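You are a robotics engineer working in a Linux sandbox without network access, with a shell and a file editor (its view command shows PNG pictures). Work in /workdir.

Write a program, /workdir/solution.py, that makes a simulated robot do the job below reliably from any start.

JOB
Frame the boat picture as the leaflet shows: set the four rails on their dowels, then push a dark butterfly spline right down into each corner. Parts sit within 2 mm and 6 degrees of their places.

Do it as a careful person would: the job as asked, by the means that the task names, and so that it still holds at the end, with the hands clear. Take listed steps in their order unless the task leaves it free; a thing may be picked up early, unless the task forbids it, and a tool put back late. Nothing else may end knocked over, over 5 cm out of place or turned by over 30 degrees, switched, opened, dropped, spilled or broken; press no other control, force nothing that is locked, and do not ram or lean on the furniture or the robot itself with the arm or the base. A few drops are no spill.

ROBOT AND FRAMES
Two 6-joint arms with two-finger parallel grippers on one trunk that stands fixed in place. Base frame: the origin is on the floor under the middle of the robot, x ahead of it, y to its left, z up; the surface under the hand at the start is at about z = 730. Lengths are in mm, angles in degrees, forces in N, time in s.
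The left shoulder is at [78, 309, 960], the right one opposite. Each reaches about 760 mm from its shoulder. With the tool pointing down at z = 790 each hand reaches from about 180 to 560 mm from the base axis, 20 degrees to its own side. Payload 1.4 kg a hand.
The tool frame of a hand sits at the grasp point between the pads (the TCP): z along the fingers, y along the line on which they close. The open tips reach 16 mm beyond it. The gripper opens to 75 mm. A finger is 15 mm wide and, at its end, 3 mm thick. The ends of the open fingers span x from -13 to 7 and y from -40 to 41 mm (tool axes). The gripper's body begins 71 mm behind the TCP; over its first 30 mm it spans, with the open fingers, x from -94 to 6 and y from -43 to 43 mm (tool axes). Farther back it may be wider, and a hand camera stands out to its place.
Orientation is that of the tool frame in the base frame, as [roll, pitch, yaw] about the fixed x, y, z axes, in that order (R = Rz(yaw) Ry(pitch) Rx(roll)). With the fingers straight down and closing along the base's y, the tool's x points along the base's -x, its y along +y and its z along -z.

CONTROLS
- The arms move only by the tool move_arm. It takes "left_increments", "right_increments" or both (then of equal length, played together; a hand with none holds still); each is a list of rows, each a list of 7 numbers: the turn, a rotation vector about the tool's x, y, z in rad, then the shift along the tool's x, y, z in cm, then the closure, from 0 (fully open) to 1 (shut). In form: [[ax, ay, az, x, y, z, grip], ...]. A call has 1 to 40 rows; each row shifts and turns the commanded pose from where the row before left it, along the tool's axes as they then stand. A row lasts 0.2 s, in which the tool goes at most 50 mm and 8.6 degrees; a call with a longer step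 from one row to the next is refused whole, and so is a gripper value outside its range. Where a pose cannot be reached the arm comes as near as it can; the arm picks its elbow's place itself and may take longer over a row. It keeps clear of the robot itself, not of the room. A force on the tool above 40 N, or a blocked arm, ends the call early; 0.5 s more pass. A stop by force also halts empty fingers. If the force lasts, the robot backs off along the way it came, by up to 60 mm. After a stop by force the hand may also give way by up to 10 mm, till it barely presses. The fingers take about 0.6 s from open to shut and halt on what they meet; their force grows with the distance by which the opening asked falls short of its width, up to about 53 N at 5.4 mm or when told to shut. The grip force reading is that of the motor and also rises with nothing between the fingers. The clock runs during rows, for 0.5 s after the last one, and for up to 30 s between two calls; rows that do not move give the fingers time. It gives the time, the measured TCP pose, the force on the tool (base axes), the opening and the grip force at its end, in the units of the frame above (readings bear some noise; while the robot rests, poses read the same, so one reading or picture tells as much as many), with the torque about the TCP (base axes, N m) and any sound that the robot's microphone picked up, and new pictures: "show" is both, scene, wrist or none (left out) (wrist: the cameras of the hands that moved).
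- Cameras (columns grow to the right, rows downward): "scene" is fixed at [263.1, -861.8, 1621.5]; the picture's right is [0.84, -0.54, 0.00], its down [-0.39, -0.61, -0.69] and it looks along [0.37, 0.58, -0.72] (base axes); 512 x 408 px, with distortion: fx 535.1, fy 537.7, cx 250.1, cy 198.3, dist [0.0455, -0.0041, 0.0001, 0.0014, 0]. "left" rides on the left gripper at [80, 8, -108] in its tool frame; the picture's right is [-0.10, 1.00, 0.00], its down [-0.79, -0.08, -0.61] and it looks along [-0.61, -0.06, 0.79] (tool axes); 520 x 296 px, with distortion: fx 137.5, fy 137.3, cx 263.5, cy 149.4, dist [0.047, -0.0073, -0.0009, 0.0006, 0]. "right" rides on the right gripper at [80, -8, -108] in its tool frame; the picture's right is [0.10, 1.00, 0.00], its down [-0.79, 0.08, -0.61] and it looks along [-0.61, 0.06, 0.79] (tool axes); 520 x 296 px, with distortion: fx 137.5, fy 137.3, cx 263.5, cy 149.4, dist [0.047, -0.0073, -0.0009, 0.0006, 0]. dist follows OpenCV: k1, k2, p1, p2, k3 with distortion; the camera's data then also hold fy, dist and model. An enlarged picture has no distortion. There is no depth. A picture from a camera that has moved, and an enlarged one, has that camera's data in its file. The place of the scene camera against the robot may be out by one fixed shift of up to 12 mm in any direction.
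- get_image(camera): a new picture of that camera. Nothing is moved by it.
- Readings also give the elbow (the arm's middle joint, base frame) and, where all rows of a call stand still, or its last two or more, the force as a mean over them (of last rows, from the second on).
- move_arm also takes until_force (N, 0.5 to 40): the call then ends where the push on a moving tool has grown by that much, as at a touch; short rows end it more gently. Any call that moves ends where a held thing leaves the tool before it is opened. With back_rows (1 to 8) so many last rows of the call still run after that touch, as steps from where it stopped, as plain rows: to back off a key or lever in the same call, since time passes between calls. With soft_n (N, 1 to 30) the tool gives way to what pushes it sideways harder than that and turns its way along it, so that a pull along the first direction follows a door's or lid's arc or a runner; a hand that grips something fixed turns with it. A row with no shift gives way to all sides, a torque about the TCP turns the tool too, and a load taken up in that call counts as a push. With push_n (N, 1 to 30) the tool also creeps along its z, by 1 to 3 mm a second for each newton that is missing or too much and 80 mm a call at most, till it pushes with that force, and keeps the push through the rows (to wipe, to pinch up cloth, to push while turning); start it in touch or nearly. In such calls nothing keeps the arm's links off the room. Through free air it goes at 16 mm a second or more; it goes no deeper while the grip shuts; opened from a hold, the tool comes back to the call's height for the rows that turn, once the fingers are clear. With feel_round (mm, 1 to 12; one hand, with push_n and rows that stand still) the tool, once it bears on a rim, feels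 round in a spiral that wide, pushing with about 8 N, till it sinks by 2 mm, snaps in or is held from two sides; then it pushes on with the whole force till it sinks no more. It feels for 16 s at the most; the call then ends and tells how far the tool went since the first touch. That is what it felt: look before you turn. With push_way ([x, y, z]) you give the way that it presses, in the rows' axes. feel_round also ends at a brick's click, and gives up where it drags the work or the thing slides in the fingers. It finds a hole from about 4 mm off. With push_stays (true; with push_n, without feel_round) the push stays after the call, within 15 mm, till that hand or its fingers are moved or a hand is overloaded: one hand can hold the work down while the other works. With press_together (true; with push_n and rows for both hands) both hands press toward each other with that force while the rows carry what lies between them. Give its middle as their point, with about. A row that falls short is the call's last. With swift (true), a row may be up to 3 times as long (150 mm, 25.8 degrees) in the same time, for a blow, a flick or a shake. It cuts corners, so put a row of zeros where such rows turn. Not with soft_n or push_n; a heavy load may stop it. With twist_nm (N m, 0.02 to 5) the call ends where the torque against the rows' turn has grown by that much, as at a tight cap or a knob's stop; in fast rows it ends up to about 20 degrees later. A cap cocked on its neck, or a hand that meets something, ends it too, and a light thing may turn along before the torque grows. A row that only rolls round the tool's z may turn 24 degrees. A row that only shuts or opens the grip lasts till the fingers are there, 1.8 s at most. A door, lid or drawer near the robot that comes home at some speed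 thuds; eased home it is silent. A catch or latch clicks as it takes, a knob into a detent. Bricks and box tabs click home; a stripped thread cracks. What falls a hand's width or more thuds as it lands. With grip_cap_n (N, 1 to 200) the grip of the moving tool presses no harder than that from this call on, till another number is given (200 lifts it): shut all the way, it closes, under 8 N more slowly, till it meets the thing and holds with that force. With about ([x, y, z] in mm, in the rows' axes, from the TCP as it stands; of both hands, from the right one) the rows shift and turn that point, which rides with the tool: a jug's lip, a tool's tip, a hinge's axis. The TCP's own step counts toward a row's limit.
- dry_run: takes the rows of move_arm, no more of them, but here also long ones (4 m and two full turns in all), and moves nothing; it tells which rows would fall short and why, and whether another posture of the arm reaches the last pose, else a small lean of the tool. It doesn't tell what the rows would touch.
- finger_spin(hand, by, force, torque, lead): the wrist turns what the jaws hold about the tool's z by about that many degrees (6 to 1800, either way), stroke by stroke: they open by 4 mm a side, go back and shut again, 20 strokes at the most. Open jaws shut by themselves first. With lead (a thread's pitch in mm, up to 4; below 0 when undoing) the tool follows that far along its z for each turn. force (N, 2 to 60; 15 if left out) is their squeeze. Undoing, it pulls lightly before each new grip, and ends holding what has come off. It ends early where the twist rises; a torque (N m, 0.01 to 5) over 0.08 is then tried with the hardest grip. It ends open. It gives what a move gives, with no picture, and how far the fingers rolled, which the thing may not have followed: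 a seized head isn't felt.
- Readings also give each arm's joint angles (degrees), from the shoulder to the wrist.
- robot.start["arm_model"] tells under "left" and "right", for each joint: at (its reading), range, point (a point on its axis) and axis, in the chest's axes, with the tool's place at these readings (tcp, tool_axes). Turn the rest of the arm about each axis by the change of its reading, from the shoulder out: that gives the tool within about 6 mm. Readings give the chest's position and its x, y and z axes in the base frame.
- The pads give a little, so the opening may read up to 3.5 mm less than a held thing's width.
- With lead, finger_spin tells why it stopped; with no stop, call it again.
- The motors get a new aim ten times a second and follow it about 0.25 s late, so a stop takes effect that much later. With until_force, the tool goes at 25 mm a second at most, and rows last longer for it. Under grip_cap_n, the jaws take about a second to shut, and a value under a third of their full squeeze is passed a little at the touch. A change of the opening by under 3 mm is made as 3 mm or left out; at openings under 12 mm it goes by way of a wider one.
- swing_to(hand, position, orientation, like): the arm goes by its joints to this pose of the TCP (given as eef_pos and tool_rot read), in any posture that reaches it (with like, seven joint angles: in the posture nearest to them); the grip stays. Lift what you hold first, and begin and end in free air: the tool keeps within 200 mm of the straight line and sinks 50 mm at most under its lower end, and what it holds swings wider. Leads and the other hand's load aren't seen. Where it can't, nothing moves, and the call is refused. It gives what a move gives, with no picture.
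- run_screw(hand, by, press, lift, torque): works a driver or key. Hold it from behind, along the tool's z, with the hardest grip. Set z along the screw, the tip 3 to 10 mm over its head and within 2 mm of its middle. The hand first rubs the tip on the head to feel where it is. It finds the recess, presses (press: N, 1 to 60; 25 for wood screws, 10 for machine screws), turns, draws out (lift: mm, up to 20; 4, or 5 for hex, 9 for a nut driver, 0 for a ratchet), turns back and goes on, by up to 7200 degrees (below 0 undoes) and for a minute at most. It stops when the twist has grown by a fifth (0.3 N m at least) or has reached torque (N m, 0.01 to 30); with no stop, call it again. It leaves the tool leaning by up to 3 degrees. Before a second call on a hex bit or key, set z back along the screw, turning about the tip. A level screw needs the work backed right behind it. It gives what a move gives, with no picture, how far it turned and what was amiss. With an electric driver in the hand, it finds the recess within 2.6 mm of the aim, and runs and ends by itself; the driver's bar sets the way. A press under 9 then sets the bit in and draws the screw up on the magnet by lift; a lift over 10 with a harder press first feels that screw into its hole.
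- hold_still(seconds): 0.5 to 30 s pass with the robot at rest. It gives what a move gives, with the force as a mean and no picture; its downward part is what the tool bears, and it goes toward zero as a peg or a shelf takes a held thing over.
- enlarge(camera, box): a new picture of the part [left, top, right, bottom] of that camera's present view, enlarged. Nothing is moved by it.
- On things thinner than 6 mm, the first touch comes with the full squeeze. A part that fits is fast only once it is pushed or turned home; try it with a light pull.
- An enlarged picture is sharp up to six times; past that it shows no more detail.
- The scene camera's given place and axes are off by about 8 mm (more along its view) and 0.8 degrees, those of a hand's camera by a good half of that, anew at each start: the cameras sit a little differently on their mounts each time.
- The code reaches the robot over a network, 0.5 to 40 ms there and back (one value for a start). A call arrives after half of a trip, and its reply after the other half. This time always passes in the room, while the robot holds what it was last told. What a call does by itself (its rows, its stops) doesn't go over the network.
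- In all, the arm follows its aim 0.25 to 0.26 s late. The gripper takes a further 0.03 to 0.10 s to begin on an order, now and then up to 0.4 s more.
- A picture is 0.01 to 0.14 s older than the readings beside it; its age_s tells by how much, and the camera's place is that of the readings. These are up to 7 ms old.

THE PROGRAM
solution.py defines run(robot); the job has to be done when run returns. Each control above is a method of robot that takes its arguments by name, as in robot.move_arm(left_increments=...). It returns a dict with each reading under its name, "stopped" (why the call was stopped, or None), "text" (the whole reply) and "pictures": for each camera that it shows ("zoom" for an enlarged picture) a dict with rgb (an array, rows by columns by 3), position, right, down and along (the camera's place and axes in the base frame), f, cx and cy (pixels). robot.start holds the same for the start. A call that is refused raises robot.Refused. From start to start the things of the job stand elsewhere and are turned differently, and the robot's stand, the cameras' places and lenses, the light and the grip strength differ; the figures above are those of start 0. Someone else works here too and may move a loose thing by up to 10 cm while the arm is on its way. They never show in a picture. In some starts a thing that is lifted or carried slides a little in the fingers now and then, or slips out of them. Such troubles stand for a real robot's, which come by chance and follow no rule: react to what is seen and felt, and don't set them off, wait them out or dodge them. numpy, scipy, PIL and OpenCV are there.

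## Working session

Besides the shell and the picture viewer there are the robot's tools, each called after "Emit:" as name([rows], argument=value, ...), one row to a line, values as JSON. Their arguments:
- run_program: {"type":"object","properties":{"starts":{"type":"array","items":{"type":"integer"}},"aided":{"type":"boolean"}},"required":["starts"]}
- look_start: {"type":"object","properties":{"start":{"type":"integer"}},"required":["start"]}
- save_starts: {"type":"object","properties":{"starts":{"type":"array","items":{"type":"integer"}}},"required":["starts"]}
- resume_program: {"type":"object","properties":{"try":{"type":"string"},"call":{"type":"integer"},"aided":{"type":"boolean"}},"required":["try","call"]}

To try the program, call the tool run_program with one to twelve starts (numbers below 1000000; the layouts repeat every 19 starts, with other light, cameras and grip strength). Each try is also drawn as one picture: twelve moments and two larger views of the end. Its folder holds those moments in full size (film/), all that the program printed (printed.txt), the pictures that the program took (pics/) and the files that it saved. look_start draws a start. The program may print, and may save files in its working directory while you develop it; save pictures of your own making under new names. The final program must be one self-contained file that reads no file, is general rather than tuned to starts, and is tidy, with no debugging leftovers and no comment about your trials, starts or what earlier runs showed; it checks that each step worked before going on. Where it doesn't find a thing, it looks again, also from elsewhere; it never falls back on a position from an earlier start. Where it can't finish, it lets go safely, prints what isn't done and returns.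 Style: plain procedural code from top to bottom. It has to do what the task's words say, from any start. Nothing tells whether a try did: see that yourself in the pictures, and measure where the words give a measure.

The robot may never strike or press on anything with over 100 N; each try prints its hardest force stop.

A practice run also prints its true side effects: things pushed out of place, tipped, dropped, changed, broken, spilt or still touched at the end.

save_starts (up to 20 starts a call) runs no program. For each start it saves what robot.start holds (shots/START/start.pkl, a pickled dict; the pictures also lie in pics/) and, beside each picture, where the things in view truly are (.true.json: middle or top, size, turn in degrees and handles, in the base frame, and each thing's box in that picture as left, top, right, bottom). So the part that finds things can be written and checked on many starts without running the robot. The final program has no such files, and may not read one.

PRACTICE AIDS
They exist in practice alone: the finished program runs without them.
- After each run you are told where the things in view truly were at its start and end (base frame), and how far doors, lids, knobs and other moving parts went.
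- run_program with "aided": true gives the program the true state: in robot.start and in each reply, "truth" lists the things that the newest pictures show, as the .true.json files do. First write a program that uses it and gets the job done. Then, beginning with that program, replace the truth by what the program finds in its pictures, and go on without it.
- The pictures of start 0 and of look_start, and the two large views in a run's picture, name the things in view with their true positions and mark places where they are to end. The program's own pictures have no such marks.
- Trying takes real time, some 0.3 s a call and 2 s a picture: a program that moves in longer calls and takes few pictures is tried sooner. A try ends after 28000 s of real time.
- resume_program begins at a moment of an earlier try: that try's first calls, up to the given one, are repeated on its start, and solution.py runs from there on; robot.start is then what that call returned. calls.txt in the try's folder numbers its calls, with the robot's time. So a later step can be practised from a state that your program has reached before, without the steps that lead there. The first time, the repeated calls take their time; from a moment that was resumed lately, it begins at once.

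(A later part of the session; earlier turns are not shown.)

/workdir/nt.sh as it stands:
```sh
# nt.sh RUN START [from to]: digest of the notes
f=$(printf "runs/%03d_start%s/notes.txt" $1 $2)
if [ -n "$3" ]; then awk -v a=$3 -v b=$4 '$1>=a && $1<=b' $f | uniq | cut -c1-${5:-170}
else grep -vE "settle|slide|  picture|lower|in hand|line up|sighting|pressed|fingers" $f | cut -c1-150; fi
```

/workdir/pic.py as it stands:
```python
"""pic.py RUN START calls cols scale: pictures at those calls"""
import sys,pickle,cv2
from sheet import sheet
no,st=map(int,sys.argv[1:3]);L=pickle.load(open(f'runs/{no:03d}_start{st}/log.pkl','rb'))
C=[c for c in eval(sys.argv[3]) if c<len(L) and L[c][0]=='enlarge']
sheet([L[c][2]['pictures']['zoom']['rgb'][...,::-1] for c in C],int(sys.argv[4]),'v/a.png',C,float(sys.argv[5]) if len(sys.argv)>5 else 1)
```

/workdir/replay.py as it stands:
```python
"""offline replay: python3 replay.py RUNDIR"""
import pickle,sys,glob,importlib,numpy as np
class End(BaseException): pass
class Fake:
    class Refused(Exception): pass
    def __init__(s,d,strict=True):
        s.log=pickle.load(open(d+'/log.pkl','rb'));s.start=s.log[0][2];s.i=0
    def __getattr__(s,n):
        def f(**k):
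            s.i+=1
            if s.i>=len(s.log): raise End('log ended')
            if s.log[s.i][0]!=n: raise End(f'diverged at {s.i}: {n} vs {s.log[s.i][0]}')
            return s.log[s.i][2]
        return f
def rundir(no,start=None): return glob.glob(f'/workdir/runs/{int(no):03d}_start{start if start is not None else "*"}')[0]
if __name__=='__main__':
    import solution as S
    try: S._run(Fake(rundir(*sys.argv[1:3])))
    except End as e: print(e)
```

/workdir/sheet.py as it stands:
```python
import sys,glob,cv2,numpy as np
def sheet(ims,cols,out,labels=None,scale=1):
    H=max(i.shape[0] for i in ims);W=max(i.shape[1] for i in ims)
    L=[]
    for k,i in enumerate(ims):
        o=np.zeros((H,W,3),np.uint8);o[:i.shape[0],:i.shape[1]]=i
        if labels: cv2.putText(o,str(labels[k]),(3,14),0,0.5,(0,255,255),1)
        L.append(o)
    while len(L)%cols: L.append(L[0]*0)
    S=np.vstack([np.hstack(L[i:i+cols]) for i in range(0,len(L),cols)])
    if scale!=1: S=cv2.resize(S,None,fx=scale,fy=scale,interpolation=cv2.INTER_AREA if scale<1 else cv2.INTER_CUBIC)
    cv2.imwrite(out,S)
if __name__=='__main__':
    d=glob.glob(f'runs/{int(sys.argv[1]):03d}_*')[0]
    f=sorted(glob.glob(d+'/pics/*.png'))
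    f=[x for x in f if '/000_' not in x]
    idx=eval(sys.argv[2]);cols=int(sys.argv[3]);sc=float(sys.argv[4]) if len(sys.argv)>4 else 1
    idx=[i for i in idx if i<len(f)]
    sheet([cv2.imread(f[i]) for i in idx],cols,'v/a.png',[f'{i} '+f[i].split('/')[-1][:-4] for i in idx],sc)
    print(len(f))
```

```bash
cd /workdir && python pic.py 38 343 "range(483,530)" 3 0.9
```

```text
(no output)
```

View /workdir/v/a.png

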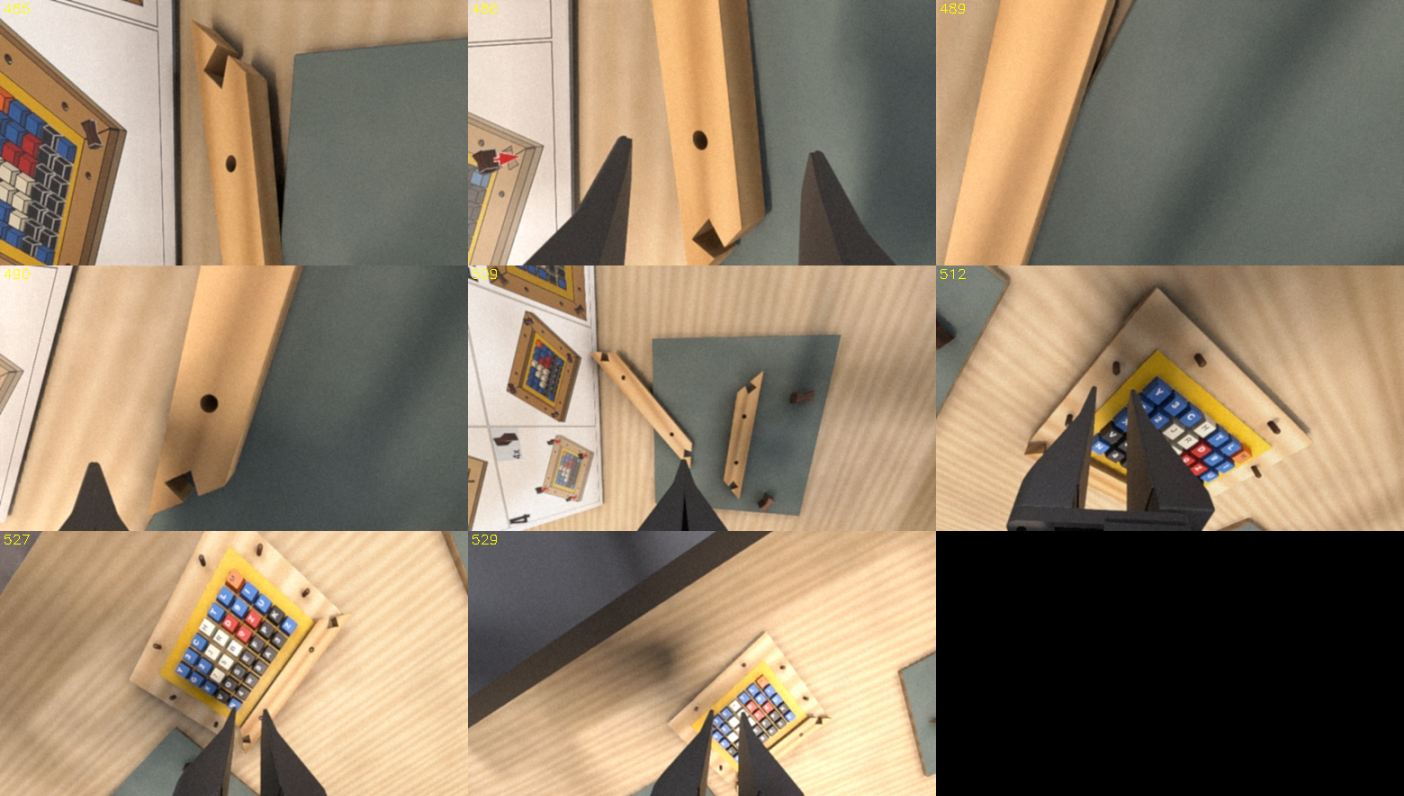

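```bash
cd /workdir && cp ver/037.py solution.py && cp ver/037.py ver/040.py && python -c "print([s for s in range(358,520) if s%19==1])"
```

```text
[362, 381, 400, 419, 438, 457, 476, 495, 514]
```

Emit:
run_program(starts=[362,381,400,419,438,457,476,495])

```text
start 362: the program ran to its end; ended at 927 s after 758 calls; force stops 0; side effects: none; picture: runs/040_start362/film.png
truly, at the start (base frame, mm): boat picture middle [552.0, 42.0, 744.0], turned 86.0 degrees; long rail middle [665.0, 442.0, 744.0], turned -59.0 degrees; short rail middle [538.0, 368.0, 746.0], turned -86.0 degrees; butterfly spline middle [463.0, 397.0, 751.0], turned -79.0 degrees; butterfly spline middle [415.0, 333.0, 751.0], turned 113.0 degrees; long rail middle [661.0, -296.0, 744.0], turned 103.0 degrees; short rail middle [518.0, -257.0, 746.0], turned -92.0 degrees; butterfly spline middle [440.0, -154.0, 751.0], turned 65.0 degrees; butterfly spline middle [447.0, -318.0, 751.0], turned -171.0 degrees; right rail board middle [530.0, -264.0, 734.0], turned -89.0 degrees; left rail board middle [533.0, 378.0, 734.0], turned -89.0 degrees
truly, at the end (base frame, mm): boat picture middle [373.0, 14.0, 744.0], turned 100.0 degrees; long rail middle [449.0, 27.0, 751.0], turned 100.0 degrees; short rail middle [356.0, 108.0, 751.0], turned -170.0 degrees; butterfly spline middle [430.0, 118.0, 756.0], turned -35.0 degrees; butterfly spline middle [284.0, 93.0, 756.0], turned 55.0 degrees; long rail middle [297.0, 0.0, 751.0], turned -80.0 degrees; short rail middle [390.0, -81.0, 751.0], turned 10.0 degrees; butterfly spline middle [462.0, -65.0, 756.0], turned 55.0 degrees; butterfly spline middle [316.0, -91.0, 756.0], turned -35.0 degrees;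 left rail board middle [533.0, 378.0, 734.0], turned -89.0 degrees; right rail board middle [528.0, -265.0, 734.0], turned -89.0 degrees
A short rail slipped out of the left hand.
The picture is framed.
calls 759 cpu 43 t 926.9

start 381: the program ran to its end; ended at 1087 s after 980 calls; force stops 0; side effects: none; picture: runs/040_start381/film.png
truly, at the start (base frame, mm): boat picture middle [552.0, 42.0, 744.0], turned 86.0 degrees; long rail middle [665.0, 442.0, 744.0], turned -59.0 degrees; short rail middle [538.0, 368.0, 746.0], turned -86.0 degrees; butterfly spline middle [463.0, 397.0, 751.0], turned -79.0 degrees; butterfly spline middle [415.0, 334.0, 751.0], turned 113.0 degrees; long rail middle [662.0, -296.0, 744.0], turned 103.0 degrees; short rail middle [518.0, -257.0, 746.0], turned -92.0 degrees; butterfly spline middle [440.0, -154.0, 751.0], turned 65.0 degrees; butterfly spline middle [447.0, -318.0, 751.0], turned -171.0 degrees; right rail board middle [530.0, -264.0, 734.0], turned -89.0 degrees; left rail board middle [533.0, 378.0, 734.0], turned -89.0 degrees
truly, at the end (base frame, mm): boat picture middle [380.0, 1.0, 744.0], turned 85.0 degrees; long rail middle [303.0, 7.0, 751.0], turned -95.0 degrees; short rail middle [388.0, 97.0, 751.0], turned 176.0 degrees; butterfly spline middle [461.0, 88.0, 756.0], turned -50.0 degrees; butterfly spline middle [314.0, 100.0, 756.0], turned 41.0 degrees; long rail middle [457.0, -5.0, 751.0], turned 86.0 degrees; short rail middle [372.0, -95.0, 751.0], turned -5.0 degrees; butterfly spline middle [447.0, -97.0, 756.0], turned 41.0 degrees; butterfly spline middle [299.0, -86.0, 756.0], turned -50.0 degrees; left rail board middle [533.0, 378.0, 734.0],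 turned -89.0 degrees; right rail board middle [530.0, -264.0, 734.0], turned -89.0 degrees
The picture is framed.
calls 981 cpu 52 t 1086.6

start 400: the program ran to its end; ended at 976 s after 844 calls; force stops 1, the hardest at 40 N; side effects: none; picture: runs/040_start400/film.png
truly, at the start (base frame, mm): boat picture middle [552.0, 42.0, 744.0], turned 86.0 degrees; long rail middle [665.0, 442.0, 744.0], turned -59.0 degrees; short rail middle [538.0, 368.0, 746.0], turned -86.0 degrees; butterfly spline middle [463.0, 397.0, 751.0], turned -79.0 degrees; butterfly spline middle [415.0, 334.0, 751.0], turned 113.0 degrees; long rail middle [662.0, -296.0, 744.0], turned 103.0 degrees; short rail middle [518.0, -257.0, 746.0], turned -92.0 degrees; butterfly spline middle [440.0, -154.0, 751.0], turned 65.0 degrees; butterfly spline middle [447.0, -318.0, 751.0], turned -171.0 degrees; left rail board middle [533.0, 378.0, 734.0], turned -89.0 degrees; right rail board middle [530.0, -264.0, 734.0], turned -89.0 degrees
truly, at the end (base frame, mm): boat picture middle [384.0, 17.0, 744.0], turned 91.0 degrees; long rail middle [307.0, 15.0, 751.0], turned -89.0 degrees; short rail middle [382.0, 113.0, 751.0], turned -179.0 degrees; butterfly spline middle [457.0, 112.0, 756.0], turned -44.0 degrees; butterfly spline middle [308.0, 108.0, 756.0], turned 46.0 degrees; long rail middle [461.0, 19.0, 751.0], turned 91.0 degrees; short rail middle [387.0, -79.0, 751.0], turned 1.0 degrees; butterfly spline middle [461.0, -74.0, 756.0], turned -134.0 degrees; butterfly spline middle [312.0, -78.0, 756.0], turned -43.0 degrees; left rail board middle [533.0, 378.0, 734.0], turned -89.0 degrees; right rail board middle [530.0, -264.0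, 734.0], turned -89.0 degrees
The picture is framed.
calls 845 cpu 44 t 975.5

start 419: the program ran to its end; ended at 954 s after 813 calls; force stops 0; side effects: none; picture: runs/040_start419/film.png
truly, at the start (base frame, mm): boat picture middle [552.0, 42.0, 744.0], turned 86.0 degrees; long rail middle [665.0, 442.0, 744.0], turned -59.0 degrees; short rail middle [538.0, 368.0, 746.0], turned -86.0 degrees; butterfly spline middle [463.0, 397.0, 751.0], turned -79.0 degrees; butterfly spline middle [415.0, 333.0, 751.0], turned 113.0 degrees; long rail middle [661.0, -296.0, 744.0], turned 103.0 degrees; short rail middle [518.0, -257.0, 746.0], turned -92.0 degrees; butterfly spline middle [440.0, -154.0, 751.0], turned 65.0 degrees; butterfly spline middle [447.0, -318.0, 751.0], turned -171.0 degrees; left rail board middle [533.0, 378.0, 734.0], turned -89.0 degrees; right rail board middle [530.0, -264.0, 734.0], turned -89.0 degrees
truly, at the end (base frame, mm): boat picture middle [393.0, 31.0, 744.0], turned 96.0 degrees; long rail middle [470.0, 39.0, 751.0], turned 96.0 degrees; short rail middle [382.0, 126.0, 751.0], turned -174.0 degrees; butterfly spline middle [456.0, 131.0, 756.0], turned -38.0 degrees; butterfly spline middle [309.0, 115.0, 756.0], turned 54.0 degrees; long rail middle [316.0, 22.0, 751.0], turned -84.0 degrees; short rail middle [404.0, -65.0, 751.0], turned 7.0 degrees; butterfly spline middle [477.0, -53.0, 756.0], turned 51.0 degrees; butterfly spline middle [330.0, -70.0, 756.0], turned -38.0 degrees; left rail board middle [533.0, 378.0, 734.0], turned -89.0 degrees; right rail board middle [530.0, -264.0, 734.0], turned -89.0 degrees
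The picture is framed.
calls 814 cpu 40 t 954.1

start 438: the program ran to its end; ended at 1011 s after 869 calls; force stops 0; side effects: none; picture: runs/040_start438/film.png
truly, at the start (base frame, mm): boat picture middle [552.0, 42.0, 744.0], turned 86.0 degrees; long rail middle [665.0, 442.0, 744.0], turned -59.0 degrees; short rail middle [538.0, 368.0, 746.0], turned -86.0 degrees; butterfly spline middle [463.0, 397.0, 751.0], turned -79.0 degrees; butterfly spline middle [415.0, 333.0, 751.0], turned 113.0 degrees; long rail middle [661.0, -296.0, 744.0], turned 103.0 degrees; short rail middle [518.0, -257.0, 746.0], turned -92.0 degrees; butterfly spline middle [440.0, -154.0, 751.0], turned 65.0 degrees; butterfly spline middle [447.0, -318.0, 751.0], turned -171.0 degrees; right rail board middle [530.0, -264.0, 734.0], turned -89.0 degrees; left rail board middle [533.0, 378.0, 734.0], turned -89.0 degrees
truly, at the end (base frame, mm): boat picture middle [390.0, 28.0, 744.0], turned 95.0 degrees; long rail middle [467.0, 35.0, 751.0], turned 95.0 degrees; short rail middle [381.0, 124.0, 751.0], turned -175.0 degrees; butterfly spline middle [455.0, 127.0, 756.0], turned -40.0 degrees; butterfly spline middle [307.0, 114.0, 756.0], turned 51.0 degrees; long rail middle [313.0, 21.0, 751.0], turned -84.0 degrees; short rail middle [399.0, -68.0, 751.0], turned 6.0 degrees; butterfly spline middle [472.0, -57.0, 756.0], turned 50.0 degrees; butterfly spline middle [325.0, -72.0, 756.0], turned -40.0 degrees; left rail board middle [533.0, 378.0, 734.0], turned -89.0 degrees; right rail board middle [530.0, -264.0, 734.0], turned -89.0 degrees
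The picture is framed.
calls 870 cpu 45 t 1011.0

start 457: the program ran to its end; ended at 947 s after 868 calls; force stops 0; side effects: none; picture: runs/040_start457/film.png
truly, at the start (base frame, mm): boat picture middle [552.0, 42.0, 744.0], turned 86.0 degrees; long rail middle [665.0, 442.0, 744.0], turned -59.0 degrees; short rail middle [538.0, 368.0, 746.0], turned -86.0 degrees; butterfly spline middle [463.0, 397.0, 751.0], turned -79.0 degrees; butterfly spline middle [415.0, 333.0, 751.0], turned 113.0 degrees; long rail middle [661.0, -296.0, 744.0], turned 103.0 degrees; short rail middle [518.0, -257.0, 746.0], turned -92.0 degrees; butterfly spline middle [440.0, -154.0, 751.0], turned 65.0 degrees; butterfly spline middle [447.0, -318.0, 751.0], turned -171.0 degrees; right rail board middle [530.0, -264.0, 734.0], turned -89.0 degrees; left rail board middle [533.0, 378.0, 734.0], turned -89.0 degrees
truly, at the end (base frame, mm): boat picture middle [383.0, 34.0, 744.0], turned 94.0 degrees; long rail middle [460.0, 39.0, 751.0], turned 93.0 degrees; short rail middle [377.0, 130.0, 751.0], turned -177.0 degrees; butterfly spline middle [451.0, 131.0, 756.0], turned -41.0 degrees; butterfly spline middle [303.0, 123.0, 756.0], turned 49.0 degrees; long rail middle [306.0, 30.0, 751.0], turned -86.0 degrees; short rail middle [389.0, -61.0, 751.0], turned 4.0 degrees; butterfly spline middle [462.0, -54.0, 756.0], turned 48.0 degrees; butterfly spline middle [315.0, -63.0, 756.0], turned -41.0 degrees; left rail board middle [533.0, 378.0, 734.0], turned -89.0 degrees; right rail board middle [530.0, -264.0, 734.0], turned -89.0 degrees
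The picture is framed.
calls 869 cpu 43 t 947.2

start 476: the program ran to its end; ended at 1005 s after 850 calls; force stops 0; side effects: none; picture: runs/040_start476/film.png
truly, at the start (base frame, mm): boat picture middle [552.0, 42.0, 744.0], turned 86.0 degrees; long rail middle [665.0, 442.0, 744.0], turned -59.0 degrees; short rail middle [538.0, 368.0, 746.0], turned -86.0 degrees; butterfly spline middle [463.0, 397.0, 751.0], turned -79.0 degrees; butterfly spline middle [415.0, 333.0, 751.0], turned 113.0 degrees; long rail middle [661.0, -296.0, 744.0], turned 103.0 degrees; short rail middle [518.0, -257.0, 746.0], turned -92.0 degrees; butterfly spline middle [440.0, -154.0, 751.0], turned 65.0 degrees; butterfly spline middle [447.0, -318.0, 751.0], turned -171.0 degrees; right rail board middle [530.0, -264.0, 734.0], turned -89.0 degrees; left rail board middle [533.0, 378.0, 734.0], turned -89.0 degrees
truly, at the end (base frame, mm): boat picture middle [390.0, 34.0, 744.0], turned 96.0 degrees; long rail middle [467.0, 42.0, 751.0], turned 96.0 degrees; short rail middle [380.0, 129.0, 751.0], turned -174.0 degrees; butterfly spline middle [454.0, 133.0, 756.0], turned -39.0 degrees; butterfly spline middle [307.0, 118.0, 756.0], turned 51.0 degrees; long rail middle [314.0, 25.0, 751.0], turned -84.0 degrees; short rail middle [400.0, -62.0, 751.0], turned 6.0 degrees; butterfly spline middle [326.0, -67.0, 756.0], turned 141.0 degrees; butterfly spline middle [473.0, -51.0, 756.0], turned -129.0 degrees; left rail board middle [533.0, 378.0, 734.0], turned -89.0 degrees; right rail board middle [530.0, -264.0, 734.0], turned -89.0 degrees
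A long rail slipped out of the left hand.
The picture is framed.
calls 851 cpu 45 t 1005.3

start 495: the program ran to its end; ended at 958 s after 784 calls; force stops 0; side effects: none; picture: runs/040_start495/film.png
truly, at the start (base frame, mm): boat picture middle [552.0, 42.0, 744.0], turned 86.0 degrees; long rail middle [665.0, 442.0, 744.0], turned -59.0 degrees; short rail middle [538.0, 368.0, 746.0], turned -86.0 degrees; butterfly spline middle [463.0, 397.0, 751.0], turned -79.0 degrees; butterfly spline middle [415.0, 334.0, 751.0], turned 113.0 degrees; long rail middle [662.0, -296.0, 744.0], turned 103.0 degrees; short rail middle [518.0, -257.0, 746.0], turned -92.0 degrees; butterfly spline middle [440.0, -154.0, 751.0], turned 65.0 degrees; butterfly spline middle [447.0, -318.0, 751.0], turned -171.0 degrees; right rail board middle [530.0, -264.0, 734.0], turned -89.0 degrees; left rail board middle [533.0, 378.0, 734.0], turned -89.0 degrees
truly, at the end (base frame, mm): boat picture middle [377.0, -18.0, 744.0], turned 89.0 degrees; long rail middle [453.0, -18.0, 751.0], turned 89.0 degrees; short rail middle [378.0, 78.0, 751.0], turned 179.0 degrees; butterfly spline middle [303.0, 76.0, 756.0], turned -136.0 degrees; butterfly spline middle [452.0, 74.0, 756.0], turned 134.0 degrees; long rail middle [300.0, -17.0, 751.0], turned -91.0 degrees; short rail middle [376.0, -114.0, 751.0], turned -1.0 degrees; butterfly spline middle [302.0, -110.0, 756.0], turned 135.0 degrees; butterfly spline middle [450.0, -111.0, 756.0], turned -135.0 degrees; left rail board middle [533.0, 378.0, 734.0], turned -89.0 degrees; right rail board middle [530.0, -264.0, 734.0], turned -89.0 degrees
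The picture is framed.
calls 785 cpu 41 t 957.6
```

```bash
cd /workdir && n=$(grep -m1 "passed its limit" runs/040_start400/notes.txt | cut -d' ' -f1); sh nt.sh 40 400 $((n-12)) $((n+8)) | cut -c1-140; for d in runs/038_start343 runs/040_*; do echo $d; awk '$2=="rake" && $4 ~ /^-/ {f=1;c=0; print} f&&$2=="refit"&&c==0{print;c=1} f&&$2=="settle"{l=$0} f&&$2=="slide"{print l; f=0}' $d/notes.txt | head -3 | cut -c1-120; done
```

```text
523     in hand 0.99 176 [-0.0, -0.0, 0.0, -0.0, 0.0, 0.0]
523     picture 0.89 121 [-0.2, 0.2, -0.4, 0.0, -0.1, -0.1]
523    line up 1.38 20.26 [1.3, -0.2, 20.3, 0.1, 0.1, -0.3]
526     in hand 0.99 176 [-0.0, 0.0, -0.0, -0.0, -0.0, 0.0]
526     picture 0.9 121 [-0.1, -0.1, 0.8, -0.0, -0.1, -0.0]
526    line up 0.94 18.52 [-0.8, 0.3, 18.5, 0.2, 0.0, -0.4]
529     in hand 0.98 176 [-0.0, 0.0, 0.1, 0.1, 0.0, 0.0]
529     picture 0.91 120 [0.1, 0.1, -0.7, -0.0, -0.1, 0.0]
529    line up 0.34 18.51 [-0.2, -0.1, 18.5, 0.3, -0.0, -0.4]
530    lower [0.2, 0.5, 12.8, 0.3, 0.2, -0.2] [0.7, -0.1, -6.2] [-0.9, 0.7, 9.5]
531    lower [-0.6, 0.5, 8.2, 0.3, 0.4, -0.3] [1.5, -0.0, -6.4] [-2.8, 1.4, 11.0]
532    lower [-1.6, 0.5, 5.5, 0.3, 0.7, -0.3] [2.5, 0.0, -12.5] [-2.1, 2.4, 24.1]
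533 STOPPED stopped in row 2 (left hand): the force on the tool passed its limit at 40 N (the readings are from after the stop); the command
533 HALTED []
537     picture 0.92 848 [0.9, 0.5, 1.6, 0.3, -0.1, 0.1]
539     picture 0.89 287 [0.2, 0.0, -0.3, 0.1, -0.2, 0.1]
539 inspect short 1 0.99 252 [0.07, -0.12, -0.1] [0.1, 0.0, -0.1, -0.0, -0.0, 0.0] 27.64
runs/038_start343
486 rake [652.0, -296.6, 744.4] 21.0 66.79 [-1.0, -0.1, -0.0] 0
490   refit long [0.99, 261, [653.2, -295.8, 742.9], [-0.4, 1.6, -1.3, 0.2, 0.6, 0.1]]
499       settle [2.9, 0.3, 1.9] 0.4 [-1.2, -1.3, -1.6] [-2.2, -0.5, 1.9]
runs/040_start362
281 rake [653.1, -296.3, 744.9] 21.0 67.87 [-1.0, -0.1, -0.0] 0
285   refit long [0.99, 298, [653.6, -294.4, 744.1], [-1.7, 1.2, -0.7, 0.3, 0.6, 0.4]]
291       settle [0.4, -0.0, -0.9] 0.26 [0.3, 1.1, -2.1] [-5.8, -1.3, 0.6]
runs/040_start381
358 rake [654.0, -296.4, 745.0] 21.0 68.78 [-1.0, -0.1, -0.0] 0
362   refit long [0.99, 254, [654.3, -294.7, 743.6], [-1.5, 0.9, -1.3, 0.2, 0.4, 0.4]]
369       settle [1.1, 0.8, -0.1] 0.35 [2.8, 0.7, 4.3] [-1.5, -0.6, -1.8]
runs/040_start400
300 rake [653.6, -295.9, 744.9] 21.0 68.64 [-1.0, -0.1, -0.0] 0
304   refit long [0.99, 269, [653.5, -292.3, 743.4], [-3.5, 1.1, -1.5, 0.1, 0.5, 0.4]]
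311       settle [1.9, 0.5, 1.9] 0.61 [0.4, 2.0, 2.9] [-6.0, -0.7, 0.0]
runs/040_start419
298 rake [653.1, -295.1, 744.6] 21.0 68.28 [-1.0, -0.1, -0.0] 0
302   refit long [0.99, 259, [653.3, -293.8, 743.1], [-1.2, 0.8, -1.4, 0.4, 0.6, 0.3]]
311       settle [-2.6, -0.3, -5.9] 0.54 [-0.8, -1.8, -2.3] [11.6, 1.4, -2.2]
runs/040_start438
335 rake [653.1, -296.0, 744.0] 21.0 68.13 [-1.0, -0.1, -0.0] 0
339   refit long [0.97, 260, [653.3, -293.7, 742.7], [-2.1, 1.0, -1.1, 0.2, 0.6, 0.3]]
345       settle [-0.3, 0.6, -0.0] 0.25 [1.5, 2.3, 1.7] [-5.6, -1.4, 0.0]
runs/040_start457
341 rake [653.5, -296.2, 743.3] 21.0 68.47 [-1.0, -0.1, -0.0] 0
345   refit long [1.0, 267, [653.5, -295.3, 742.1], [-0.8, 0.5, -1.2, 0.4, 0.6, 0.1]]
353       settle [0.7, 0.9, 0.0] 0.23 [1.7, -1.1, 1.0] [-7.6, -1.6, 0.2]
runs/040_start476
330 rake [653.1, -296.5, 743.7] 21.0 68.19 [-1.0, -0.1, -0.0] 0
334   refit long [0.99, 261, [653.3, -294.9, 742.8], [-1.5, 0.8, -0.8, 0.4, 0.6, 0.2]]
342       settle [0.6, 0.4, -0.8] 0.21 [-4.7, 2.8, -1.2] [-5.9, -0.8, -1.2]
runs/040_start495
343 rake [652.6, -296.3, 743.2] 21.0 67.58 [-1.0, -0.1, -0.0] 0
347   refit long [0.98, 260, [653.8, -294.9, 742.7], [-1.1, 1.6, -0.3, 0.4, 0.5, 0.3]]
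352       settle [0.3, -0.1, -0.9] 0.29 [4.2, 1.7, 4.9] [11.3, 3.0, -2.0]
```

```bash
cd /workdir && cat mk.sh && sh mk.sh && cp sol.py solution.py && python lint.py && wc -l solution.py && ls
```

```text
cat src/*.py | grep -v '#dev$' > sol.py
cat src/*.py dev_tail.py > solution.py
unused top: ['run'] dups: set()
unused in picture_edges {'view'}
unused in finger_edges {'eye', 'coarse'}
undefined x top
undefined y top
undefined z top
undefined sx top
undefined sy top
undefined i top
undefined j top
undefined a top
undefined kind top
undefined yaw top
undefined pitch top
undefined roll top
undefined back top
undefined front top
undefined thickness top
attrs never read {None}
lines 2011 longest 120 over 120: 0
[]
2011 solution.py
b1.py
b2.py
b3.py
ba.py
d1.py
dev_tail.py
dg.py
dump.py
dv.py
e10.py
e11.py
e12.py
e13.py
e14.py
e15.py
e16.py
e17.py
e18.py
e19.py
e2.py
e20.py
e21.py
e22.py
e23.py
e3.py
e4.py
e5.py
e6.py
e7.py
e8.py
e9.py
ed.py
f1.py
f2.py
f3.py
f4.py
f5.py
f6.py
f7.py
f8.py
fl.py
g1.py
g10.py
g11.py
g2.py
g3.py
g4.py
g5.py
g6.py
g7.py
g8.py
g9.py
grab.py
h1.py
j1.py
k1.py
k2.py
kin.py
lay.py
ld.py
lint.py
lu.py
m1.py
m2.py
mk.sh
nt.sh
p1.py
p2.py
p3.py
pic.py
pics
pp.py
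q1.py
q10.py
q2.py
q3.py
q4.py
q5.py
q6.py
q7.py
q8.py
q9.py
replay.py
res.py
rp.py
runs
sheet.py
shots
sol.py
solution.py
src
st.py
st2.py
st3.py
st4.py
stage1.py
stage2.py
start0
state.py
t1.py
t2.py
t3.py
t4.py
t5.py
t6.py
t7.py
t8.py
t9.py
trk.py
tw.py
v
ver
w1.py
w2.py
w3.py
w4.py
w5.py
w6.py
xlib.py
y1.py
y2.py
y3.py
y4.py
y5.py
y6.py
z1.py
z2.py
z3.py
z4.py
z5.py
z6.py
z7.py
z8.py
```

Emit:
run_program(starts=[358,359,360,361,363,364,365,366,367,368])

```text
start 358: the program ran to its end; ended at 1083 s after 980 calls; force stops 0; side effects: none; picture: runs/041_start358/film.png
truly, at the start (base frame, mm): boat picture middle [625.0, 35.0, 744.0], turned -16.0 degrees; long rail middle [648.0, 341.0, 746.0], turned 76.0 degrees; short rail middle [587.0, 305.0, 746.0], turned -96.0 degrees; butterfly spline middle [451.0, 399.0, 741.0], turned -88.0 degrees; butterfly spline middle [483.0, 241.0, 751.0], turned 77.0 degrees; long rail middle [678.0, -290.0, 746.0], turned 90.0 degrees; short rail middle [554.0, -227.0, 746.0], turned -19.0 degrees; butterfly spline middle [372.0, -156.0, 742.0], turned 86.0 degrees; butterfly spline middle [528.0, -310.0, 751.0], turned -5.0 degrees; left rail board middle [583.0, 315.0, 734.0], turned -99.0 degrees
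truly, at the end (base frame, mm): boat picture middle [380.0, -5.0, 744.0], turned -18.0 degrees; long rail middle [403.0, 69.0, 751.0], turned 162.0 degrees; short rail middle [288.0, 25.0, 751.0], turned -108.0 degrees; butterfly spline middle [314.0, 95.0, 756.0], turned -153.0 degrees; butterfly spline middle [491.0, 37.0, 756.0], turned 117.0 degrees; long rail middle [356.0, -78.0, 751.0], turned -18.0 degrees; short rail middle [471.0, -34.0, 751.0], turned 72.0 degrees; butterfly spline middle [446.0, -103.0, 756.0], turned 27.0 degrees; butterfly spline middle [268.0, -47.0, 756.0], turned -63.0 degrees; left rail board middle [583.0, 315.0, 734.0], turned -99.0 degrees; right rail board middle [598.0, -290.0, 734.0], turned -90.0 degrees
The picture is framed.

start 359: the program ran to its end; ended at 954 s after 752 calls; force stops 0; side effects: none; picture: runs/041_start359/film.png
truly, at the start (base frame, mm): boat picture middle [552.0, 92.0, 744.0], turned -150.0 degrees; long rail middle [628.0, 429.0, 746.0], turned -77.0 degrees; short rail middle [557.0, 402.0, 746.0], turned -74.0 degrees; butterfly spline middle [477.0, 414.0, 751.0], turned -67.0 degrees; butterfly spline middle [418.0, 248.0, 742.0], turned -178.0 degrees; long rail middle [625.0, -188.0, 746.0], turned 91.0 degrees; short rail middle [552.0, -238.0, 746.0], turned -77.0 degrees; butterfly spline middle [435.0, -176.0, 751.0], turned 26.0 degrees; butterfly spline middle [475.0, -211.0, 751.0], turned -4.0 degrees; right rail board middle [545.0, -190.0, 734.0], turned -89.0 degrees
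truly, at the end (base frame, mm): boat picture middle [375.0, 46.0, 744.0], turned -174.0 degrees; long rail middle [367.0, 123.0, 751.0], turned -174.0 degrees; short rail middle [471.0, 56.0, 751.0], turned 96.0 degrees; butterfly spline middle [459.0, 130.0, 756.0], turned -39.0 degrees; butterfly spline middle [275.0, 111.0, 756.0], turned -128.0 degrees; long rail middle [383.0, -30.0, 751.0], turned 6.0 degrees; short rail middle [279.0, 36.0, 751.0], turned -84.0 degrees; butterfly spline middle [290.0, -37.0, 756.0], turned 141.0 degrees; butterfly spline middle [476.0, -18.0, 756.0], turned 51.0 degrees; left rail board middle [550.0, 411.0, 734.0], turned -77.0 degrees; right rail board middle [545.0, -190.0, 734.0], turned -89.0 degrees
The picture is framed.

start 360: the program ran to its end; ended at 1130 s after 937 calls; force stops 0; side effects: none; picture: runs/041_start360/film.png
truly, at the start (base frame, mm): boat picture middle [693.0, -18.0, 744.0], turned -88.0 degrees; long rail middle [677.0, 291.0, 746.0], turned -87.0 degrees; short rail middle [567.0, 291.0, 746.0], turned -100.0 degrees; butterfly spline middle [434.0, 299.0, 742.0], turned -65.0 degrees; butterfly spline middle [485.0, 142.0, 742.0], turned 34.0 degrees; long rail middle [654.0, -383.0, 746.0], turned -118.0 degrees; short rail middle [592.0, -309.0, 746.0], turned 80.0 degrees; butterfly spline middle [498.0, -226.0, 751.0], turned -119.0 degrees; butterfly spline middle [512.0, -322.0, 751.0], turned -18.0 degrees; right rail board middle [585.0, -318.0, 734.0], turned -103.0 degrees; left rail board middle [597.0, 286.0, 734.0], turned -87.0 degrees
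truly, at the end (base frame, mm): boat picture middle [386.0, 32.0, 744.0], turned -83.0 degrees; long rail middle [462.0, 41.0, 751.0], turned 97.0 degrees; short rail middle [374.0, 127.0, 751.0], turned -173.0 degrees; butterfly spline middle [301.0, 116.0, 756.0], turned -128.0 degrees; butterfly spline middle [448.0, 132.0, 756.0], turned 142.0 degrees; long rail middle [309.0, 22.0, 751.0], turned -83.0 degrees; short rail middle [398.0, -64.0, 751.0], turned 7.0 degrees; butterfly spline middle [324.0, -70.0, 756.0], turned -38.0 degrees; butterfly spline middle [471.0, -52.0, 756.0], turned -128.0 degrees; right rail board middle [585.0, -318.0, 734.0], turned -103.0 degrees; left rail board middle [597.0, 287.0, 734.0], turned -87.0 degrees
The picture is framed.

start 361: the program ran to its end; ended at 834 s after 700 calls; force stops 0; side effects: none; picture: runs/041_start361/film.png
truly, at the start (base frame, mm): boat picture middle [614.0, -62.0, 744.0], turned -165.0 degrees; long rail middle [628.0, 230.0, 746.0], turned -90.0 degrees; short rail middle [553.0, 220.0, 746.0], turned -87.0 degrees; butterfly spline middle [478.0, 250.0, 751.0], turned -80.0 degrees; butterfly spline middle [366.0, 134.0, 742.0], turned 4.0 degrees; long rail middle [614.0, -413.0, 746.0], turned 98.0 degrees; short rail middle [541.0, -347.0, 746.0], turned 82.0 degrees; butterfly spline middle [455.0, -240.0, 751.0], turned 49.0 degrees; butterfly spline middle [458.0, -346.0, 751.0], turned -131.0 degrees; right rail board middle [534.0, -356.0, 734.0], turned -101.0 degrees; left rail board middle [548.0, 230.0, 734.0], turned -90.0 degrees
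truly, at the end (base frame, mm): boat picture middle [375.0, -19.0, 744.0], turned 173.0 degrees; long rail middle [386.0, 58.0, 751.0], turned 173.0 degrees; short rail middle [280.0, -6.0, 751.0], turned -98.0 degrees; butterfly spline middle [293.0, 67.0, 756.0], turned -143.0 degrees; butterfly spline middle [478.0, 43.0, 756.0], turned -53.0 degrees; long rail middle [365.0, -95.0, 751.0], turned -7.0 degrees; short rail middle [471.0, -31.0, 751.0], turned 82.0 degrees; butterfly spline middle [273.0, -81.0, 756.0], turned 128.0 degrees; butterfly spline middle [457.0, -103.0, 756.0], turned -143.0 degrees; right rail board middle [534.0, -356.0, 734.0], turned -101.0 degrees; left rail board middle [548.0, 230.0, 734.0], turned -90.0 degrees
A long rail slipped out of the right hand.
The picture is framed.

start 363: the program ran to its end; ended at 974 s after 782 calls; force stops 0; side effects: none; picture: runs/041_start363/film.png
truly, at the start (base frame, mm): boat picture middle [714.0, 91.0, 744.0], turned -84.0 degrees; long rail middle [694.0, 408.0, 745.0], turned 75.0 degrees; short rail middle [569.0, 378.0, 746.0], turned -95.0 degrees; butterfly spline middle [499.0, 419.0, 751.0], turned -88.0 degrees; butterfly spline middle [482.0, 302.0, 751.0], turned -62.0 degrees; long rail middle [646.0, -264.0, 746.0], turned -64.0 degrees; short rail middle [548.0, -194.0, 746.0], turned -88.0 degrees; butterfly spline middle [463.0, -168.0, 751.0], turned -51.0 degrees; butterfly spline middle [465.0, -217.0, 751.0], turned -75.0 degrees; left rail board middle [566.0, 389.0, 734.0], turned -98.0 degrees; right rail board middle [560.0, -217.0, 734.0], turned -93.0 degrees
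truly, at the end (base frame, mm): boat picture middle [376.0, 55.0, 744.0], turned -84.0 degrees; long rail middle [452.0, 63.0, 751.0], turned 96.0 degrees; short rail middle [366.0, 151.0, 751.0], turned -174.0 degrees; butterfly spline middle [439.0, 155.0, 756.0], turned -39.0 degrees; butterfly spline middle [293.0, 140.0, 756.0], turned -129.0 degrees; long rail middle [299.0, 47.0, 751.0], turned -84.0 degrees; short rail middle [386.0, -40.0, 751.0], turned 6.0 degrees; butterfly spline middle [312.0, -45.0, 756.0], turned -39.0 degrees; butterfly spline middle [460.0, -29.0, 756.0], turned -129.0 degrees; left rail board middle [565.0, 389.0, 734.0], turned -98.0 degrees; right rail board middle [560.0, -217.0, 734.0], turned -93.0 degrees
The picture is framed.

start 364: the program ran to its end; ended at 918 s after 773 calls; force stops 0; side effects: none; picture: runs/041_start364/film.png
truly, at the start (base frame, mm): boat picture middle [535.0, 149.0, 744.0], turned -101.0 degrees; long rail middle [659.0, 471.0, 744.0], turned -131.0 degrees; short rail middle [512.0, 447.0, 746.0], turned 77.0 degrees; butterfly spline middle [454.0, 484.0, 751.0], turned -85.0 degrees; butterfly spline middle [414.0, 396.0, 751.0], turned -91.0 degrees; long rail middle [618.0, -203.0, 746.0], turned 75.0 degrees; short rail middle [548.0, -174.0, 746.0], turned 78.0 degrees; butterfly spline middle [409.0, -4.0, 742.0], turned -44.0 degrees; butterfly spline middle [468.0, -183.0, 751.0], turned -20.0 degrees; right rail board middle [541.0, -182.0, 734.0], turned -105.0 degrees; left rail board middle [522.0, 457.0, 734.0], turned -95.0 degrees
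truly, at the end (base frame, mm): boat picture middle [392.0, 48.0, 744.0], turned -130.0 degrees; long rail middle [332.0, 98.0, 751.0], turned -130.0 degrees; short rail middle [453.0, 122.0, 751.0], turned 140.0 degrees; butterfly spline middle [394.0, 167.0, 756.0], turned -175.0 degrees; butterfly spline middle [508.0, 72.0, 756.0], turned -85.0 degrees; long rail middle [451.0, -1.0, 751.0], turned 50.0 degrees; short rail middle [330.0, -26.0, 751.0], turned -40.0 degrees; butterfly spline middle [390.0, -72.0, 756.0], turned 5.0 degrees; butterfly spline middle [275.0, 24.0, 756.0], turned -85.0 degrees; left rail board middle [522.0, 457.0, 734.0], turned -95.0 degrees; right rail board middle [541.0, -182.0, 734.0], turned -105.0 degrees
The picture is framed.

start 365: the program ran to its end; ended at 1073 s after 889 calls; force stops 0; side effects: none; picture: runs/041_start365/film.png
truly, at the start (base frame, mm): boat picture middle [611.0, 88.0, 744.0], turned 10.0 degrees; long rail middle [628.0, 380.0, 746.0], turned -90.0 degrees; short rail middle [519.0, 384.0, 746.0], turned -93.0 degrees; butterfly spline middle [478.0, 400.0, 751.0], turned -80.0 degrees; butterfly spline middle [382.0, 316.0, 742.0], turned -53.0 degrees; long rail middle [625.0, -233.0, 746.0], turned 95.0 degrees; short rail middle [550.0, -230.0, 746.0], turned 98.0 degrees; butterfly spline middle [355.0, -117.0, 742.0], turned -74.0 degrees; butterfly spline middle [477.0, -265.0, 751.0], turned 0.0 degrees; left rail board middle [548.0, 380.0, 734.0], turned -90.0 degrees; right rail board middle [546.0, -240.0, 734.0], turned -85.0 degrees
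truly, at the end (base frame, mm): boat picture middle [382.0, 39.0, 744.0], turned 94.0 degrees; long rail middle [459.0, 44.0, 751.0], turned 94.0 degrees; short rail middle [375.0, 135.0, 751.0], turned -176.0 degrees; butterfly spline middle [449.0, 137.0, 756.0], turned -41.0 degrees; butterfly spline middle [301.0, 126.0, 756.0], turned -130.0 degrees; long rail middle [305.0, 33.0, 751.0], turned -86.0 degrees; short rail middle [389.0, -57.0, 751.0], turned 4.0 degrees; butterfly spline middle [315.0, -60.0, 756.0], turned -41.0 degrees; butterfly spline middle [463.0, -49.0, 756.0], turned 49.0 degrees; left rail board middle [548.0, 380.0, 734.0], turned -90.0 degrees; right rail board middle [546.0, -240.0, 734.0], turned -85.0 degrees
A long rail slipped out of the left hand.
A long rail slipped out of the right hand.
A short rail slipped out of the left hand.
The picture is framed.

start 366: the program ran to its end; ended at 843 s after 793 calls; force stops 0; side effects: none; picture: runs/041_start366/film.png
truly, at the start (base frame, mm): boat picture middle [516.0, 19.0, 744.0], turned -90.0 degrees; long rail middle [646.0, 333.0, 746.0], turned 59.0 degrees; short rail middle [488.0, 391.0, 746.0], turned -173.0 degrees; butterfly spline middle [437.0, 295.0, 751.0], turned -23.0 degrees; butterfly spline middle [416.0, 203.0, 751.0], turned 46.0 degrees; long rail middle [604.0, -277.0, 746.0], turned 90.0 degrees; short rail middle [529.0, -267.0, 746.0], turned 93.0 degrees; butterfly spline middle [424.0, -181.0, 751.0], turned 69.0 degrees; butterfly spline middle [454.0, -297.0, 751.0], turned -5.0 degrees; left rail board middle [523.0, 297.0, 734.0], turned -96.0 degrees; right rail board middle [524.0, -277.0, 734.0], turned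 -90.0 degrees
truly, at the end (base frame, mm): boat picture middle [391.0, -25.0, 744.0], turned -104.0 degrees; long rail middle [316.0, -6.0, 751.0], turned -104.0 degrees; short rail middle [415.0, 69.0, 751.0], turned 166.0 degrees; butterfly spline middle [342.0, 84.0, 756.0], turned -150.0 degrees; butterfly spline middle [486.0, 47.0, 756.0], turned 121.0 degrees; long rail middle [466.0, -44.0, 751.0], turned 76.0 degrees; short rail middle [367.0, -118.0, 751.0], turned -14.0 degrees; butterfly spline middle [296.0, -97.0, 756.0], turned 121.0 degrees; butterfly spline middle [440.0, -132.0, 756.0], turned -150.0 degrees; right rail board middle [523.0, -279.0, 734.0], turned -90.0 degrees; left rail board middle [523.0, 297.0, 734.0], turned -96.0 degrees
The picture is framed.

start 367: the program ran to its end; ended at 892 s after 749 calls; force stops 0; side effects: none; picture: runs/041_start367/film.png
truly, at the start (base frame, mm): boat picture middle [579.0, 69.0, 744.0], turned 80.0 degrees; long rail middle [597.0, 433.0, 746.0], turned -1.0 degrees; short rail middle [493.0, 290.0, 746.0], turned -33.0 degrees; butterfly spline middle [463.0, 388.0, 751.0], turned -79.0 degrees; butterfly spline middle [388.0, 238.0, 742.0], turned -92.0 degrees; long rail middle [629.0, -258.0, 746.0], turned 78.0 degrees; short rail middle [544.0, -257.0, 746.0], turned 77.0 degrees; butterfly spline middle [457.0, -143.0, 751.0], turned -170.0 degrees; butterfly spline middle [464.0, -266.0, 751.0], turned -21.0 degrees; right rail board middle [537.0, -265.0, 734.0], turned -106.0 degrees; left rail board middle [534.0, 370.0, 734.0], turned -89.0 degrees
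truly, at the end (base frame, mm): boat picture middle [364.0, 18.0, 744.0], turned 102.0 degrees; long rail middle [440.0, 33.0, 751.0], turned 102.0 degrees; short rail middle [345.0, 111.0, 751.0], turned -168.0 degrees; butterfly spline middle [418.0, 123.0, 756.0], turned -33.0 degrees; butterfly spline middle [273.0, 93.0, 756.0], turned -123.0 degrees; long rail middle [289.0, 2.0, 751.0], turned -78.0 degrees; short rail middle [385.0, -76.0, 751.0], turned 12.0 degrees; butterfly spline middle [311.0, -89.0, 756.0], turned -33.0 degrees; butterfly spline middle [456.0, -58.0, 756.0], turned -123.0 degrees; left rail board middle [534.0, 370.0, 734.0], turned -89.0 degrees; right rail board middle [537.0, -265.0, 734.0], turned -106.0 degrees
The picture is framed.

start 368: the program ran to its end; ended at 990 s after 985 calls; force stops 0; side effects: none; picture: runs/041_start368/film.png
truly, at the start (base frame, mm): boat picture middle [501.0, 116.0, 744.0], turned -165.0 degrees; long rail middle [603.0, 444.0, 746.0], turned 82.0 degrees; short rail middle [534.0, 393.0, 746.0], turned -77.0 degrees; butterfly spline middle [455.0, 410.0, 751.0], turned -70.0 degrees; butterfly spline middle [455.0, 315.0, 751.0], turned -141.0 degrees; long rail middle [628.0, -190.0, 746.0], turned 90.0 degrees; short rail middle [558.0, -202.0, 746.0], turned -82.0 degrees; butterfly spline middle [409.0, -91.0, 736.0], turned -93.0 degrees; butterfly spline middle [479.0, -185.0, 751.0], turned 179.0 degrees; left rail board middle [527.0, 402.0, 734.0], turned -80.0 degrees; right rail board middle [548.0, -190.0, 734.0], turned -90.0 degrees
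truly, at the end (base frame, mm): boat picture middle [386.0, 32.0, 744.0], turned -172.0 degrees; long rail middle [375.0, 108.0, 751.0], turned -172.0 degrees; short rail middle [481.0, 45.0, 751.0], turned 98.0 degrees; butterfly spline middle [468.0, 118.0, 756.0], turned -37.0 degrees; butterfly spline middle [284.0, 93.0, 756.0], turned -127.0 degrees; long rail middle [397.0, -45.0, 751.0], turned 8.0 degrees; short rail middle [291.0, 19.0, 751.0], turned -82.0 degrees; butterfly spline middle [489.0, -29.0, 756.0], turned -127.0 degrees; butterfly spline middle [304.0, -54.0, 756.0], turned -35.0 degrees; left rail board middle [527.0, 402.0, 734.0], turned -80.0 degrees; right rail board middle [548.0, -190.0, 734.0], turned -90.0 degrees
The picture is framed.
```

```bash
cd /workdir && ls runs/041_start358 && cat state.py | head -50 && cat runs/041_start358/printed.txt | head -20
```

```text
calls.txt
film
film.png
pics
printed.txt
solution.py
"""state.py RUN START call...: keep W as it is just before those calls; load with from state import get"""
import sys,pickle,importlib.util,copy
from replay import Fake, End, rundir
def get(no,start,call):
    import solution as S
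    from types import SimpleNamespace as N
    S.W.__dict__.update(pickle.load(open(f'/tmp/w_{no}_{start}_{call}.pkl','rb')));S.W.robot=N(i=call)
    if not hasattr(S.W,'straightest'): S.W.straightest={h:getattr(S,'STRAIGHTEST') for h in S.HANDS}
    S.ECHO=True
    return S
if __name__=='__main__':
    no,start,*calls=map(int,sys.argv[1:])
    sp=importlib.util.spec_from_file_location('old',f'/workdir/ver/{no:03d}.py');S=importlib.util.module_from_spec(sp);sp.loader.exec_module(S)
    r=Fake(rundir(no,start));r.log=r.log[:max(calls)+1];c0=S.call
    def call(name,**k):
        if r.i+1 in calls: pickle.dump({a:b for a,b in vars(S.W).items() if a not in('robot','sightings')},open(f'/tmp/w_{no}_{start}_{r.i+1}.pkl','wb'))
        return c0(name,**k)
    S.call=call
    try: S._run(r)
    except End as e: print(e)
The picture is framed.
```

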